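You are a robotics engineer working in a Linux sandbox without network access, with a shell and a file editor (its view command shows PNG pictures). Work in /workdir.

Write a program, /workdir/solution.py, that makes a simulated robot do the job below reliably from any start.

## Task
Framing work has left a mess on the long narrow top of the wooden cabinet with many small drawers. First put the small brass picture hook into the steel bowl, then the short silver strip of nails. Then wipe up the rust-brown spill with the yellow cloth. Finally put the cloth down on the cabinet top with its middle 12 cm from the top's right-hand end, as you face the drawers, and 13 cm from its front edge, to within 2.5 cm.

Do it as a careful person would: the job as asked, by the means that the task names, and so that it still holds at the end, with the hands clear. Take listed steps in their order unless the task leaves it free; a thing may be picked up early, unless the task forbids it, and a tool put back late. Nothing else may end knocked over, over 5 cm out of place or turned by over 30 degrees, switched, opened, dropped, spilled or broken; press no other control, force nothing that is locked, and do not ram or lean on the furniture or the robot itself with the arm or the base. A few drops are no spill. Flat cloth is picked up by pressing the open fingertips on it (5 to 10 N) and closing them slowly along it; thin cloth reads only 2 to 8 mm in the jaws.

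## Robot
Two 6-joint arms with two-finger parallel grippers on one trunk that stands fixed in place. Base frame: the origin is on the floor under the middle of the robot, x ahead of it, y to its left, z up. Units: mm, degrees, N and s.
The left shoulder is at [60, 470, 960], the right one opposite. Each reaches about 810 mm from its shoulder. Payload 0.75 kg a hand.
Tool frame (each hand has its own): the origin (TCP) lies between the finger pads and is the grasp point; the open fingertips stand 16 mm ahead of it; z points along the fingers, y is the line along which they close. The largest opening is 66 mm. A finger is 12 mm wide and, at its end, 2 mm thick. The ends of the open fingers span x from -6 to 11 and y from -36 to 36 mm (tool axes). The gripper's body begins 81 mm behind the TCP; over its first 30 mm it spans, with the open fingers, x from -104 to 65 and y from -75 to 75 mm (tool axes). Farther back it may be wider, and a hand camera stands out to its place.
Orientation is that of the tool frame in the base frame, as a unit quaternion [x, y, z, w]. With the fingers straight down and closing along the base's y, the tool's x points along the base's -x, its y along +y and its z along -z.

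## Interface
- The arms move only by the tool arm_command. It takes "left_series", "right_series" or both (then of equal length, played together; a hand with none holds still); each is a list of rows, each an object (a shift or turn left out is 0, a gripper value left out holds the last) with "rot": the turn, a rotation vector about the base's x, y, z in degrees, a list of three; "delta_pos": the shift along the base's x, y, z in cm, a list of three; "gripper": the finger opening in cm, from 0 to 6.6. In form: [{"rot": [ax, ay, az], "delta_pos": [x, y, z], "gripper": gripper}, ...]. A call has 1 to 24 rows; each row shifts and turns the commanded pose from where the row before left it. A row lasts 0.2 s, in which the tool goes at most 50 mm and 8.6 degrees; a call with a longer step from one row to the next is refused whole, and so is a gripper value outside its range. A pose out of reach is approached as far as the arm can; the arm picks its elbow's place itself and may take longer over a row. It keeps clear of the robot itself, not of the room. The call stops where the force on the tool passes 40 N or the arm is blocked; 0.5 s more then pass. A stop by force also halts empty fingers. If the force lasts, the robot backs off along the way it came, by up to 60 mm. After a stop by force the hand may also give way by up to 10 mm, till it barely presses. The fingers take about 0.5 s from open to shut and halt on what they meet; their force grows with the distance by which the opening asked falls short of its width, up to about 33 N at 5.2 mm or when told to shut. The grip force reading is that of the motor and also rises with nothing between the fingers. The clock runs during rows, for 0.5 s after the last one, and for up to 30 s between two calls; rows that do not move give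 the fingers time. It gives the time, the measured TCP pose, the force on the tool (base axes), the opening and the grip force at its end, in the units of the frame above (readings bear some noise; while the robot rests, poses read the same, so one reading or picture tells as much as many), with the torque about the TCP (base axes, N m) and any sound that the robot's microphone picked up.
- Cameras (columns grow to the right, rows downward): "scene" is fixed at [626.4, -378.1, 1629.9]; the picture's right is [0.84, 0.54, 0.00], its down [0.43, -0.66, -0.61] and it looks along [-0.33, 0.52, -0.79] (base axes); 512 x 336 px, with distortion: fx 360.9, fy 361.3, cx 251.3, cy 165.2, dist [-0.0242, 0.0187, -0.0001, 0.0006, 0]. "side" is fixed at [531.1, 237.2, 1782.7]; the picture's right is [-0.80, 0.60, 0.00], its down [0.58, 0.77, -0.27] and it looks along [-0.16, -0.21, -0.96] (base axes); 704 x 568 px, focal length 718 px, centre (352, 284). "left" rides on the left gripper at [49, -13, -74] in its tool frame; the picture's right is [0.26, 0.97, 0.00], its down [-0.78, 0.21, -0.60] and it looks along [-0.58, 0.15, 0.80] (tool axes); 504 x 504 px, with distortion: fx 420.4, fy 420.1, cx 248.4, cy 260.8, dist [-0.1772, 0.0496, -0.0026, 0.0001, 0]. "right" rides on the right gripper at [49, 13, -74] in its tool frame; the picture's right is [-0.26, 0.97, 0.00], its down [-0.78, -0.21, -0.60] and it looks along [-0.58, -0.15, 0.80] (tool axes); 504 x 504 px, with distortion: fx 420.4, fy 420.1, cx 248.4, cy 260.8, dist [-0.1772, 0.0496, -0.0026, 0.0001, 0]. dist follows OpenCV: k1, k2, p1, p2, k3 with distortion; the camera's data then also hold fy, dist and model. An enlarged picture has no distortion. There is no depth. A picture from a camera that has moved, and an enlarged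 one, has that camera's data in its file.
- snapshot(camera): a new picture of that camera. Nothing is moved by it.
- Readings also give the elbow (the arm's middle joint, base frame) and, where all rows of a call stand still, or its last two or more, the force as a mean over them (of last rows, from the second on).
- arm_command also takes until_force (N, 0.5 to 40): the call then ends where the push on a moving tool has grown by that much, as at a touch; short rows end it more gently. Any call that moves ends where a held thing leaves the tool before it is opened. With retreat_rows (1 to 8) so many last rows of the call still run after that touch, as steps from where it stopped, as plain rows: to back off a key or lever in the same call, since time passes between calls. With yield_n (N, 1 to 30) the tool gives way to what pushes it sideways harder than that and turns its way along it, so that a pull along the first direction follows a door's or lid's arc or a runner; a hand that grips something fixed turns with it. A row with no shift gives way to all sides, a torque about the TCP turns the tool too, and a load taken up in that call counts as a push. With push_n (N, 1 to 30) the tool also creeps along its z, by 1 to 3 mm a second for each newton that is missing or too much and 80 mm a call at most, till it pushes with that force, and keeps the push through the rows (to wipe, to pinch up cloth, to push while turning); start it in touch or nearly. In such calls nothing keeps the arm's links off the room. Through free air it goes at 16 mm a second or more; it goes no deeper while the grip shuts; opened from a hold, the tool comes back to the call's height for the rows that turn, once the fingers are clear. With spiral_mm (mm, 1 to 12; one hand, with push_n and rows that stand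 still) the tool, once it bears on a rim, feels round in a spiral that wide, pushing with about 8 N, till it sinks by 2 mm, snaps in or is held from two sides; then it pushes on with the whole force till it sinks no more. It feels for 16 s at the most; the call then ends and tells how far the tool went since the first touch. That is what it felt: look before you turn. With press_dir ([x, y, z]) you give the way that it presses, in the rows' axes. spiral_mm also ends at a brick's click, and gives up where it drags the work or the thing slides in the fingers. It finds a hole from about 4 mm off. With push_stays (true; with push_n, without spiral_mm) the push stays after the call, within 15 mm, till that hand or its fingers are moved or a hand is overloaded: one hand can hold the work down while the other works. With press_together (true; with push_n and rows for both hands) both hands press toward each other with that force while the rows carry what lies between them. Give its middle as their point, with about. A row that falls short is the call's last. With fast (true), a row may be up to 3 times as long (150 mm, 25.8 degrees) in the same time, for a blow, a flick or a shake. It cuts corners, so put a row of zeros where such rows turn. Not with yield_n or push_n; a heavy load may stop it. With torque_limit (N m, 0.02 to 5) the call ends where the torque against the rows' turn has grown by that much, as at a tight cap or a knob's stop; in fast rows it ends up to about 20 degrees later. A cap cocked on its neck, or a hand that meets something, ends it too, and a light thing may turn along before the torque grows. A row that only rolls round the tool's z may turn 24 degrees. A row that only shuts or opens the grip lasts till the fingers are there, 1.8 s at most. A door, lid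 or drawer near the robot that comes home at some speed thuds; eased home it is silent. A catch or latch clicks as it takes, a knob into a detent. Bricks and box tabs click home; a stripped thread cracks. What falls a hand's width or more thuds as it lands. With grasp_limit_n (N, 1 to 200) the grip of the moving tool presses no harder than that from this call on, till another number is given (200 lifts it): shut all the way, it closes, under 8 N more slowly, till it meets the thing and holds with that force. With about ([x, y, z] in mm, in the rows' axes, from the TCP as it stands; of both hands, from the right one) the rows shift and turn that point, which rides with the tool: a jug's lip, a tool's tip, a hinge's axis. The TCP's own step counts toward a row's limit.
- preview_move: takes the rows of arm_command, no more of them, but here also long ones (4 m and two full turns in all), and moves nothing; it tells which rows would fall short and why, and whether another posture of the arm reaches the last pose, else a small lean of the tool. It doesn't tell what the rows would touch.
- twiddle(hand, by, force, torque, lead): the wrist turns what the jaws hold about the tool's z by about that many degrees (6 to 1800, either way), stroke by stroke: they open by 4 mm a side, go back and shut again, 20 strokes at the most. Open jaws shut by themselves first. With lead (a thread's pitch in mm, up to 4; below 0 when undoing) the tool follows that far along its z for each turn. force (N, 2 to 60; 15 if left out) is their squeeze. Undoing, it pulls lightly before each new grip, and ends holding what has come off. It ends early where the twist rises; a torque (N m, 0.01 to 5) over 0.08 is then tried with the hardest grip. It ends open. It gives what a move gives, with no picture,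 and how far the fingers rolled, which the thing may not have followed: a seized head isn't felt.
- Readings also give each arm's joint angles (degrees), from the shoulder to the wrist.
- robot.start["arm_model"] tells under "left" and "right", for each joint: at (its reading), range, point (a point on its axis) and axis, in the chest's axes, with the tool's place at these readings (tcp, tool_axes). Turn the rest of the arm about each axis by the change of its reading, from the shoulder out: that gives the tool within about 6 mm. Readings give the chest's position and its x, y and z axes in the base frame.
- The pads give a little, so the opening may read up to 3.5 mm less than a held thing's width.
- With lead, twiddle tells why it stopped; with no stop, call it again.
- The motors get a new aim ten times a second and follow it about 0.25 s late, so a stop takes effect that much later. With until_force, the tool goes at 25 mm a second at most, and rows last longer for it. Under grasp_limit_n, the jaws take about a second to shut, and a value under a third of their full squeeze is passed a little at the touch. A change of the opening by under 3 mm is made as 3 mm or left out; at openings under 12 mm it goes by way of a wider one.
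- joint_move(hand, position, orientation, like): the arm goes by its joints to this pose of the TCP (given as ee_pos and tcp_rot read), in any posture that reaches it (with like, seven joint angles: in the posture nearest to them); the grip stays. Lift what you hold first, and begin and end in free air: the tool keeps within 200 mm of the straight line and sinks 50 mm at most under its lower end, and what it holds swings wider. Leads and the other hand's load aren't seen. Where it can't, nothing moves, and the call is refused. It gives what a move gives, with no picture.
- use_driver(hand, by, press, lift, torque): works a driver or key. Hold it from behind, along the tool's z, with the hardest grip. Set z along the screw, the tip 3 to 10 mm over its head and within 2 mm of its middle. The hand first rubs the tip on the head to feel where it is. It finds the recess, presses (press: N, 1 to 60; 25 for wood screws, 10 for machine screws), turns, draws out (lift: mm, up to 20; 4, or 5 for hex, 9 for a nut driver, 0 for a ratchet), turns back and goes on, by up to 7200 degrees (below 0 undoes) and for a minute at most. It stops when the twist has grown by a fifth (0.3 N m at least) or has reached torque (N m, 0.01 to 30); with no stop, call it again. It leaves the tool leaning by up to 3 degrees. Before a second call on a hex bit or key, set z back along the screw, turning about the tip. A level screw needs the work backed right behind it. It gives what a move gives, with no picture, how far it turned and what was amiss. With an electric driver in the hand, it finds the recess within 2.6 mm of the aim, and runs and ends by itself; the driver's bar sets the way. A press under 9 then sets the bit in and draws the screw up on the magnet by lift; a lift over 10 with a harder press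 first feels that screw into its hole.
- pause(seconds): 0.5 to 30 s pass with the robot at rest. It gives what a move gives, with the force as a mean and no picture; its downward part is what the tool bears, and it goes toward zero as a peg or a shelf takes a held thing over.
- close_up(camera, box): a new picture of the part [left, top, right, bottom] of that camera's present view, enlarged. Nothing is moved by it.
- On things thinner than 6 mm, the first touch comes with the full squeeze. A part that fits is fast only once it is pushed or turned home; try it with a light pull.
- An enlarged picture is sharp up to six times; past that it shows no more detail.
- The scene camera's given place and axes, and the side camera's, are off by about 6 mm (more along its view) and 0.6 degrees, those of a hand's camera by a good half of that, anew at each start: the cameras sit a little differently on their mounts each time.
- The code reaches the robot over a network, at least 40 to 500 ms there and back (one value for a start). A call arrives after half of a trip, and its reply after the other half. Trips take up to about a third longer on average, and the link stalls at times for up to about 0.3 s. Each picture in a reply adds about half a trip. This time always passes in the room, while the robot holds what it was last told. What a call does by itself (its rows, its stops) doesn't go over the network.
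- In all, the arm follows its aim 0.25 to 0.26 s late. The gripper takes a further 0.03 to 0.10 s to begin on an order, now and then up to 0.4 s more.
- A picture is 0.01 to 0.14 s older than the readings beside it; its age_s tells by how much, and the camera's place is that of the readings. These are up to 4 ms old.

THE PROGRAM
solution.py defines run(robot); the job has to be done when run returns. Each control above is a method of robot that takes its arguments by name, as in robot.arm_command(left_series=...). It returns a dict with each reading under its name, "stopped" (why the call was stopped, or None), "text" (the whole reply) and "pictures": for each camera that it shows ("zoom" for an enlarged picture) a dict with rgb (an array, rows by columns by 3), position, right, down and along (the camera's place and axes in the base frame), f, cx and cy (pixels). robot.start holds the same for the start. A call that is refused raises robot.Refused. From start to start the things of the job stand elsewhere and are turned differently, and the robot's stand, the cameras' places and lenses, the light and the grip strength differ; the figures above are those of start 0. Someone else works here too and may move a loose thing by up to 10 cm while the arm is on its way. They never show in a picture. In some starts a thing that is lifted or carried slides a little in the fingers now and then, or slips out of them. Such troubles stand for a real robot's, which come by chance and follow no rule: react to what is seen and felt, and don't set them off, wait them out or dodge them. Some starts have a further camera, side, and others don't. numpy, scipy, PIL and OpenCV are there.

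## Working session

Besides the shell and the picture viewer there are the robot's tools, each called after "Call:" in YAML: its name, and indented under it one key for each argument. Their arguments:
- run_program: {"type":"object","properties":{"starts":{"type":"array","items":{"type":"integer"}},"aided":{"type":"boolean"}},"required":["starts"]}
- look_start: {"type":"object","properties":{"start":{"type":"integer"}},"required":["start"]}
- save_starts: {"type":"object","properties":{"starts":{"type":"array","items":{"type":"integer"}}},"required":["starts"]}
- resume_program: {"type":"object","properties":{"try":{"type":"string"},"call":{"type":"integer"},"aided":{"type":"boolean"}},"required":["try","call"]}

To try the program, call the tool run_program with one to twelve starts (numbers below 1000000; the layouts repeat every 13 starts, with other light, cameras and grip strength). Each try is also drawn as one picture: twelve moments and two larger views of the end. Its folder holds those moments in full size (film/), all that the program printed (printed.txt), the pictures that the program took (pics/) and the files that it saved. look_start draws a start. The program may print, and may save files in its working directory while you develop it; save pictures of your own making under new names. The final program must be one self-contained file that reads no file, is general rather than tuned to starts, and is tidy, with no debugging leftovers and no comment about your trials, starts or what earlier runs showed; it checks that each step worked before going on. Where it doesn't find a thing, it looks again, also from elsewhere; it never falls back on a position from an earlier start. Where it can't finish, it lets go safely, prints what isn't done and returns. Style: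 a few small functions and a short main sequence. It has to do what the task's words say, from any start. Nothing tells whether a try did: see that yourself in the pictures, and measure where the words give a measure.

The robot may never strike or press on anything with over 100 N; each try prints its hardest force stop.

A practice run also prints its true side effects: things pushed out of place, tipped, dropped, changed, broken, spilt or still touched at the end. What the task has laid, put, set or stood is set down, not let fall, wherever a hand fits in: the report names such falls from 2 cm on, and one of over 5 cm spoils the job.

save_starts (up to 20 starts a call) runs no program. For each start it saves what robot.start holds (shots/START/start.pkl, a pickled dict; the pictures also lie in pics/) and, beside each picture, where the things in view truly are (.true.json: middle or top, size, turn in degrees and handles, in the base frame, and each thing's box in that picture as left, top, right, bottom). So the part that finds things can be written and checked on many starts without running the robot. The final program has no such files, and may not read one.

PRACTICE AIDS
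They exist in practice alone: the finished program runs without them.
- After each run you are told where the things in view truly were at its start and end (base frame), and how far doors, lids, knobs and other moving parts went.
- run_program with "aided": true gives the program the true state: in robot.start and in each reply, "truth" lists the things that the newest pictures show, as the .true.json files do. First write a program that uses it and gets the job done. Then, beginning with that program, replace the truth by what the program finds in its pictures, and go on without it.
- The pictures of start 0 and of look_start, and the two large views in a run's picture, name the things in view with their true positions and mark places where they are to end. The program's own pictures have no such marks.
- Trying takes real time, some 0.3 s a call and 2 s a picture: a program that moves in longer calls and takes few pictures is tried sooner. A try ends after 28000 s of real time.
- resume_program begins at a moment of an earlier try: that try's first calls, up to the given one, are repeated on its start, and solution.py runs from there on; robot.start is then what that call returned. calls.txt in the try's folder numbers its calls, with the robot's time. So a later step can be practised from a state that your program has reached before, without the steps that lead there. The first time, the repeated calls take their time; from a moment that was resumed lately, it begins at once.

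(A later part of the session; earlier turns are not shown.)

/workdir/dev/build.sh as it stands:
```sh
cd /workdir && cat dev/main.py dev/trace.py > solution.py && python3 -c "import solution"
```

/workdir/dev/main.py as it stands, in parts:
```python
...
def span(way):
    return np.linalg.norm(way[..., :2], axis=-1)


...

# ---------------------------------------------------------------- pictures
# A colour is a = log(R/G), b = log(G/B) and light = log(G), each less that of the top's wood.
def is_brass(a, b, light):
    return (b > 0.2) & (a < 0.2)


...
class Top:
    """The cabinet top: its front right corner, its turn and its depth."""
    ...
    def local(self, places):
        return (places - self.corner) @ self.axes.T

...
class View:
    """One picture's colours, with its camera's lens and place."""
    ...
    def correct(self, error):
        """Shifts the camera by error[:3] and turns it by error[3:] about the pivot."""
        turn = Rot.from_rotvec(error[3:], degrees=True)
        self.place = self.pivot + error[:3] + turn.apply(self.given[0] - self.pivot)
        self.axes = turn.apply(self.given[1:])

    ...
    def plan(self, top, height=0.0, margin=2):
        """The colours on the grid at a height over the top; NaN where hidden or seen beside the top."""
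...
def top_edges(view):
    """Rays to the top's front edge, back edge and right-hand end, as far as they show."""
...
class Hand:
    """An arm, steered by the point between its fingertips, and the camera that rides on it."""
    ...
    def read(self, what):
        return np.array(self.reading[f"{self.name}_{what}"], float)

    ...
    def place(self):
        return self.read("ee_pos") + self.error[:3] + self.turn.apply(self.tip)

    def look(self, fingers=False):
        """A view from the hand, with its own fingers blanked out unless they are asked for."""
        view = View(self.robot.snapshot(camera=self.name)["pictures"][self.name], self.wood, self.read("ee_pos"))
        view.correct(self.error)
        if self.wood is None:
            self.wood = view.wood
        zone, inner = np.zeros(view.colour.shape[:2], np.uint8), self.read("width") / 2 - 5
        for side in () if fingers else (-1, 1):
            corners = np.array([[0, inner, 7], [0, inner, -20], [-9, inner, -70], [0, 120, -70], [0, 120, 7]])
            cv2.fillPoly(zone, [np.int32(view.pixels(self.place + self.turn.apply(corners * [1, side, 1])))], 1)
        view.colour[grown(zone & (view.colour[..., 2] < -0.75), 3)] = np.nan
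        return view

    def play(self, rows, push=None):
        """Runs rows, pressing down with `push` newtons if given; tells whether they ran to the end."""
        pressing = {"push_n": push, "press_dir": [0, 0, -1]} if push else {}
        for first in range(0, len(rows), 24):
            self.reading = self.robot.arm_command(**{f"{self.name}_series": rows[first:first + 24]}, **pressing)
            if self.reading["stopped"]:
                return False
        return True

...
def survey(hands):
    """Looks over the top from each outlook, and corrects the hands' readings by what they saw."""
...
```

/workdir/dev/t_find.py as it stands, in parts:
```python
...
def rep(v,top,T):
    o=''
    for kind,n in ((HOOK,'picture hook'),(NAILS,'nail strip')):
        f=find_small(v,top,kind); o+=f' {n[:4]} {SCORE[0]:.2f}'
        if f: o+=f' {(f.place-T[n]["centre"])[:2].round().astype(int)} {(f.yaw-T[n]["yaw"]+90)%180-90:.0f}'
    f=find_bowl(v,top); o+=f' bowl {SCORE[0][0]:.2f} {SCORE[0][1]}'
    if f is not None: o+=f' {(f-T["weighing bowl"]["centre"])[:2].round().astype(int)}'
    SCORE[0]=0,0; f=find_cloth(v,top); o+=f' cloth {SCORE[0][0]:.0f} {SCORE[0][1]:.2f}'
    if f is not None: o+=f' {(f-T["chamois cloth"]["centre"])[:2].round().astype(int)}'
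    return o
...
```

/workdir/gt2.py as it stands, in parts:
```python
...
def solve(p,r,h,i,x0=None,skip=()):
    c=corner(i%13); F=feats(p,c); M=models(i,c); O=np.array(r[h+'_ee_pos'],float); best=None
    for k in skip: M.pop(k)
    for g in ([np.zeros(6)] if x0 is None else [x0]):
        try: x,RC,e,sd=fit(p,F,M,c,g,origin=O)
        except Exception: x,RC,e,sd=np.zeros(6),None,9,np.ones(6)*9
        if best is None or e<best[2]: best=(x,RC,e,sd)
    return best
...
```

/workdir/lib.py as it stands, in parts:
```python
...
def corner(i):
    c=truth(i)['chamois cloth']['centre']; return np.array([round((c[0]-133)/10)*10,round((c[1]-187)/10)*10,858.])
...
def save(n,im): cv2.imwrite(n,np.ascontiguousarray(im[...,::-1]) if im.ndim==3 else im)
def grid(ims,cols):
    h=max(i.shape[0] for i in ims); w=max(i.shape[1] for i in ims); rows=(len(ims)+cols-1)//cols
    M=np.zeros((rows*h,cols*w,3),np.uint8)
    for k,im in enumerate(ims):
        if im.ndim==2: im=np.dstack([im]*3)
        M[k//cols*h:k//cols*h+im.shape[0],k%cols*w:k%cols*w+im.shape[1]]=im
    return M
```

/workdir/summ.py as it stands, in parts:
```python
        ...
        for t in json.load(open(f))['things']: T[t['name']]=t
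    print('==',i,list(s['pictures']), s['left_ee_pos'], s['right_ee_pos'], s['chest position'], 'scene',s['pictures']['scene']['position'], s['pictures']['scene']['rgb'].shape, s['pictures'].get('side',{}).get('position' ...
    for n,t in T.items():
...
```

```bash
cd /workdir && cat > dev/replay.py <<'EOF'
import sys; sys.path.insert(0,'/workdir')
from lib import *
exec(open('/workdir/dev/main.py').read())
np.set_printoptions(precision=1,suppress=True,linewidth=220)
class Run:
    def __init__(s,d,do=True):
        s.L=pickle.load(open(f'/workdir/runs/{d}/log.pkl','rb')); s.start=s.L[0][2]; s.n=0; s.i=int(d.split('start')[1]); s.d=d
        s.hands={h:Hand(s,h) for h in('left','right')}
        if do: s.top=survey([s.hands['right'],s.hands['left']]); s.after=s.n
    def arm_command(s,**k):
        s.n+=1
        while s.L[s.n][0]!='arm_command': s.n+=1
        return s.L[s.n][2]
    def snapshot(s,camera):
        s.n+=1
        while s.L[s.n][0]!='snapshot': s.n+=1
        return s.L[s.n][2]
    def snaps(s): return [n for n,(k,kw,r) in enumerate(s.L) if k=='snapshot']
    def cam(s,n): return s.L[n][1]['camera']
    def rgb(s,n): return s.L[n][2]['pictures'][s.cam(n)]['rgb']
    def truth(s,n): return {t['name']:t for t in s.L[n][2].get('truth') or []}
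    def view(s,n):
        c=s.cam(n)
        if c not in s.hands: return View(s.L[n][2]['pictures'][c])
        h=s.hands[c]; h.reading=[r for k,kw,r in s.L[:n] if k in('start','arm_command')][-1]; s.n=n-1
        return h.look()
def label(im,t):
    im=np.ascontiguousarray(im); cv2.putText(im,str(t),(5,18),0,0.6,(0,255,0),2); return im
def false(colour):
    a,b,l=colour; s=a+b; im=np.zeros(a.shape+(3,),np.uint8)+60
    for th,col in ((-0.2,(0,0,200)),(-0.3,(0,200,200)),(-0.4,(0,200,0)),(-0.5,(255,255,255))): im[s<th]=col
    im[is_brass(a,b,l)]=(255,160,0); im[np.isnan(a)]=(90,0,0); return im
EOF
cat > dev/t1.py <<'EOF'
exec(open('dev/replay.py').read())
ims=[]
for d,ns in (('009_start6',[23,25,42,55,63,67]),('009_start0',None)):
    R=Run(d)
    if ns is None:
        S=[n for n in R.snaps() if n>=R.after]; print(S[:20]); ns=[S[k] for k in (5,9,11,12,13,14)]
    for n in ns:
        v=R.view(n); ims+= [label(cv2.resize(R.rgb(n),(300,300)),n),cv2.resize(false(np.moveaxis(v.colour,-1,0)),(300,300))]
save('v/a.png',grid(ims,6))
EOF
python3 dev/t1.py
```

```text
[22, 23, 24, 28, 33, 37, 42, 48, 58, 61, 65, 70, 76, 86, 89, 93, 99, 103, 107, 112]
```

View /workdir/v/a.png

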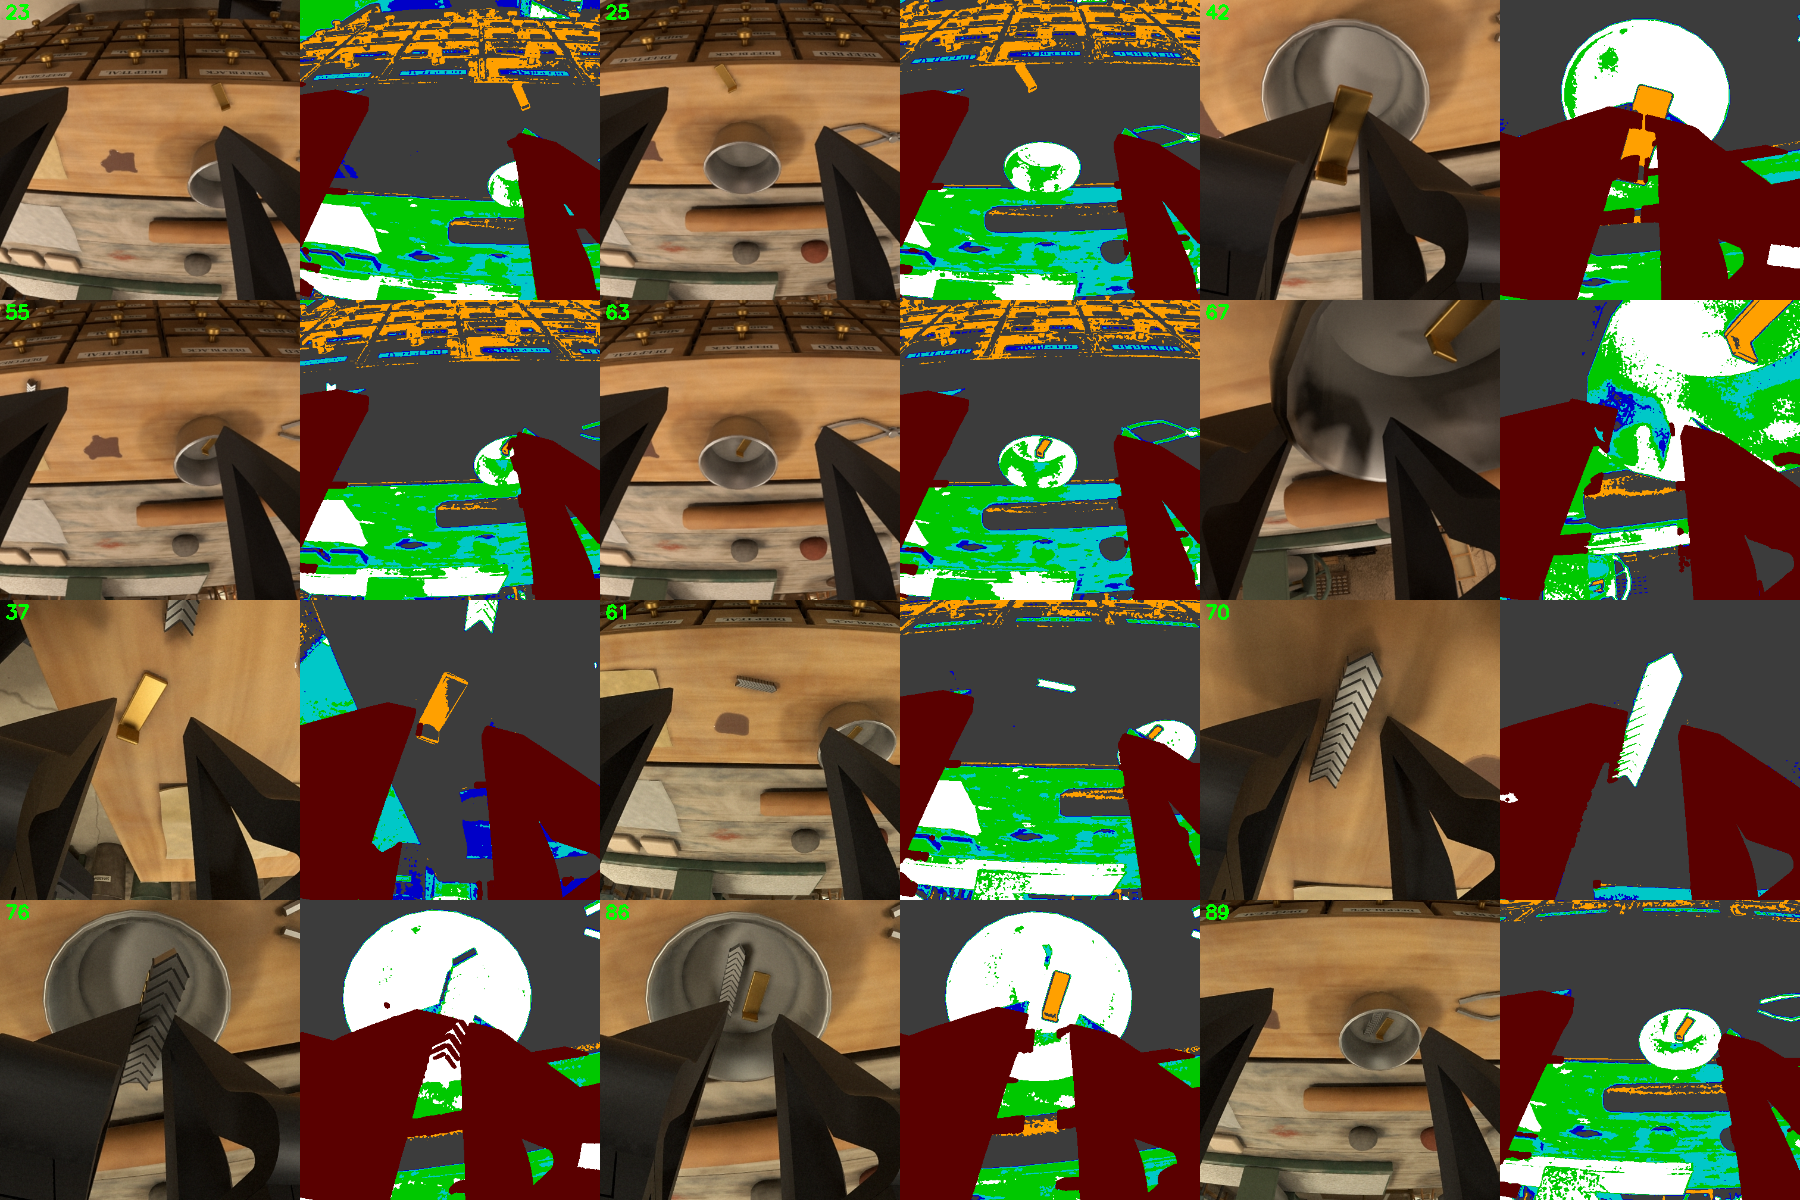

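```bash
cd /workdir && cat > dev/t2.py <<'EOF'
exec(open('dev/replay.py').read())
def ribmap(light):
    return np.sqrt(cv2.cornerMinEigenVal(np.float32(np.nan_to_num(light,nan=-0.5)),5).clip(0))
ims=[]
def add(v,top,c,h,tag):
    a,b,l=v.plan(top,h,margin=-np.inf); u,w,_=top.local(np.array(c,float)).astype(int)+(60,30,0)
    sl=np.s_[max(u-55,0):u+55,max(w-55,0):w+55]; r=ribmap(l)
    im=np.zeros(l.shape+(3,),np.uint8)
    for th,col in ((0.01,(0,0,200)),(0.02,(0,200,200)),(0.03,(0,200,0)),(0.05,(255,255,255))): im[r>th]=col
    im[np.isnan(l)]=(90,0,0)
    g=np.uint8(np.clip(np.nan_to_num(l,nan=-2)*90+170,0,255))
    ims.extend([label(cv2.resize(np.dstack([g]*3)[sl],(220,220)),tag),cv2.resize(im[sl],(220,220))])
for d in ('009_start0','009_start6'):
    R=Run(d); print(d,R.top.corner-corner(R.i),R.top.yaw,R.top.depth,[h.error for h in R.hands.values()])
    k=0
    for n in R.snaps():
        T=R.truth(n)
        if n<R.after or R.cam(n)!='left': continue
        v=R.view(n); h=R.hands['left']
        if v.place[2]>1095: continue
        for name in ('nail strip','dipping tongs'):
            if name in T and span(h.place-T[name]['centre'])<(50 if name[0]=='n' else 140) and T[name]['centre'][2]<880 and k<8:
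                add(v,R.top,T[name]['centre'] if name[0]=='n' else h.place,T[name]['centre'][2]-858+4,f'{n}{name[0]}'); k+=1
L=pickle.load(open('runs/006_start7/log.pkl','rb')); P=[e for e in L if 'pic' in e]; top=Top(*corner(7),0,260)
for k in (10,11,13,14,18):
    e=P[k]; v=View(e['pic'],np.float32([.31,.5,4.85]),np.array(e['r']['left_ee_pos'])); v.correct(np.array([-2,5,-1,2.9,-1.9,-2.9]))
    c=[t for t in e['truth'] if t['name']=='nail strip'][0]['centre']; add(v,top,c,c[2]-858+4,f'6:{k}')
save('v/a.png',grid(ims,8))
EOF
python3 dev/t2.py
cat > dev/t3.py <<'EOF'
exec(open('dev/replay.py').read())
import gt2,sys
for d in sys.argv[1:]:
    R=Run(d); print(d,R.top.corner-corner(R.i%13),round(R.top.yaw,1),round(R.top.depth),[h.error for h in R.hands.values()])
    for n in R.snaps():
        if n>R.after: break
        h=R.cam(n); r=[r for k,kw,r in R.L[:n] if k in('start','arm_command')][-1]
        if r[h+'_width']<50: continue
        x,RC,e,sd=gt2.solve(R.L[n][2]['pictures'][h],r,h,R.i,R.hands[h].error)
        print('  ',n,h,r[h+'_ee_pos'],x,f'e{e:.1f} sd{sd[3:].max():.1f}',[len(q) for q in top_edges(R.view(n))])
EOF
python3 dev/t3.py 009_start0 009_start6
```

```text
009_start0 [ 3.9  3.8 -0.9] 0.45154508252578635 254.63814769656454 [array([-3.5, -0.2, -0. , -0.8, -0.2,  1.8]), array([ 3.5,  0.3,  0. , -0.5, -1.2,  1.4])]
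009_start6 [-4.  -1.9 -1.1] 0.355529522315936 247.1412626639975 [array([-2.1,  2.6, -1.7, -4.7,  3.3, -2.3]), array([ 2.1, -2.6,  1.7, -0.2,  0.2, -3.3])]
009_start0 [ 3.9  3.8 -0.9] 0.5 255 [array([-3.5, -0.2, -0. , -0.8, -0.2,  1.8]), array([ 3.5,  0.3,  0. , -0.5, -1.2,  1.4])]
   6 right [326.3, -304.7, 1018.7] [  0.6  -0.3 -38.4  -1.   -7.6   0.7] e0.2 sd0.3 [256, 296, 257]
   8 right [400.0, -156.0, 1088.9] [-6.7 -0.6  1.4 -0.7 -2.5  0.5] e0.5 sd0.2 [117, 303, 230]
   10 right [320.7, -199.2, 1120.1] [-6.5 -2.9 -4.5 -0.4 -2.9  0.8] e0.6 sd0.3 [389, 296, 149]
   16 left [337.2, 110.7, 1007.5] [-5.8  6.1  2.2 -1.  -0.6  1.1] e0.3 sd0.4 [295, 296, 54]
   18 left [429.0, 249.3, 1091.4] [-6.7  6.5  3.6 -0.4 -1.3  1.2] e0.1 sd0.9 [275, 519, 118]
   20 left [331.9, 228.8, 1111.5] [0. 0. 0. 0. 0. 0.] e9.0 sd9.0 [578, 345, 54]
   22 left [314.2, 112.7, 1109.6] [-9.9  2.7 -7.2 -1.1 -2.   1.2] e0.3 sd0.5 [490, 361, 32]
009_start6 [-4.  -1.9 -1.1] 0.4 247 [array([-2.1,  2.6, -1.7, -4.7,  3.3, -2.3]), array([ 2.1, -2.6,  1.7, -0.2,  0.2, -3.3])]
   6 right [331.1, -305.5, 1018.9] [ 2.3 -2.8 -2.8  0.1 -1.9 -3. ] e0.4 sd0.2 [251, 312, 98]
   8 right [400.7, -155.7, 1090.0] [-3.1 -1.6 -0.7  0.3 -2.3 -3.6] e0.6 sd0.3 [540, 319, 27]
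   10 right [323.4, -201.7, 1118.4] [-0.7 -3.4  1.5  0.8 -1.6 -3.4] e0.4 sd0.3 [433, 316, 111]
   16 left [338.9, 112.8, 1007.9] [-3.2  5.3  0.9 -3.5  1.1 -1.8] e0.3 sd0.3 [386, 261, 103]
   18 left [428.7, 249.5, 1095.2] [-5.1  7.6  6.  -4.3  0.5 -3. ] e0.2 sd0.7 [327, 477, 39]
   20 left [338.1, 232.5, 1108.5] [-10.2  -2.3  -9.   -3.3  -0.6  -2.7] e0.2 sd1.1 [532, 391, 126]
   22 left [310.9, 114.9, 1110.7] [-8.7  3.6 -1.8 -3.   1.2 -3.3] e0.3 sd0.6 [378, 237, 7]
```

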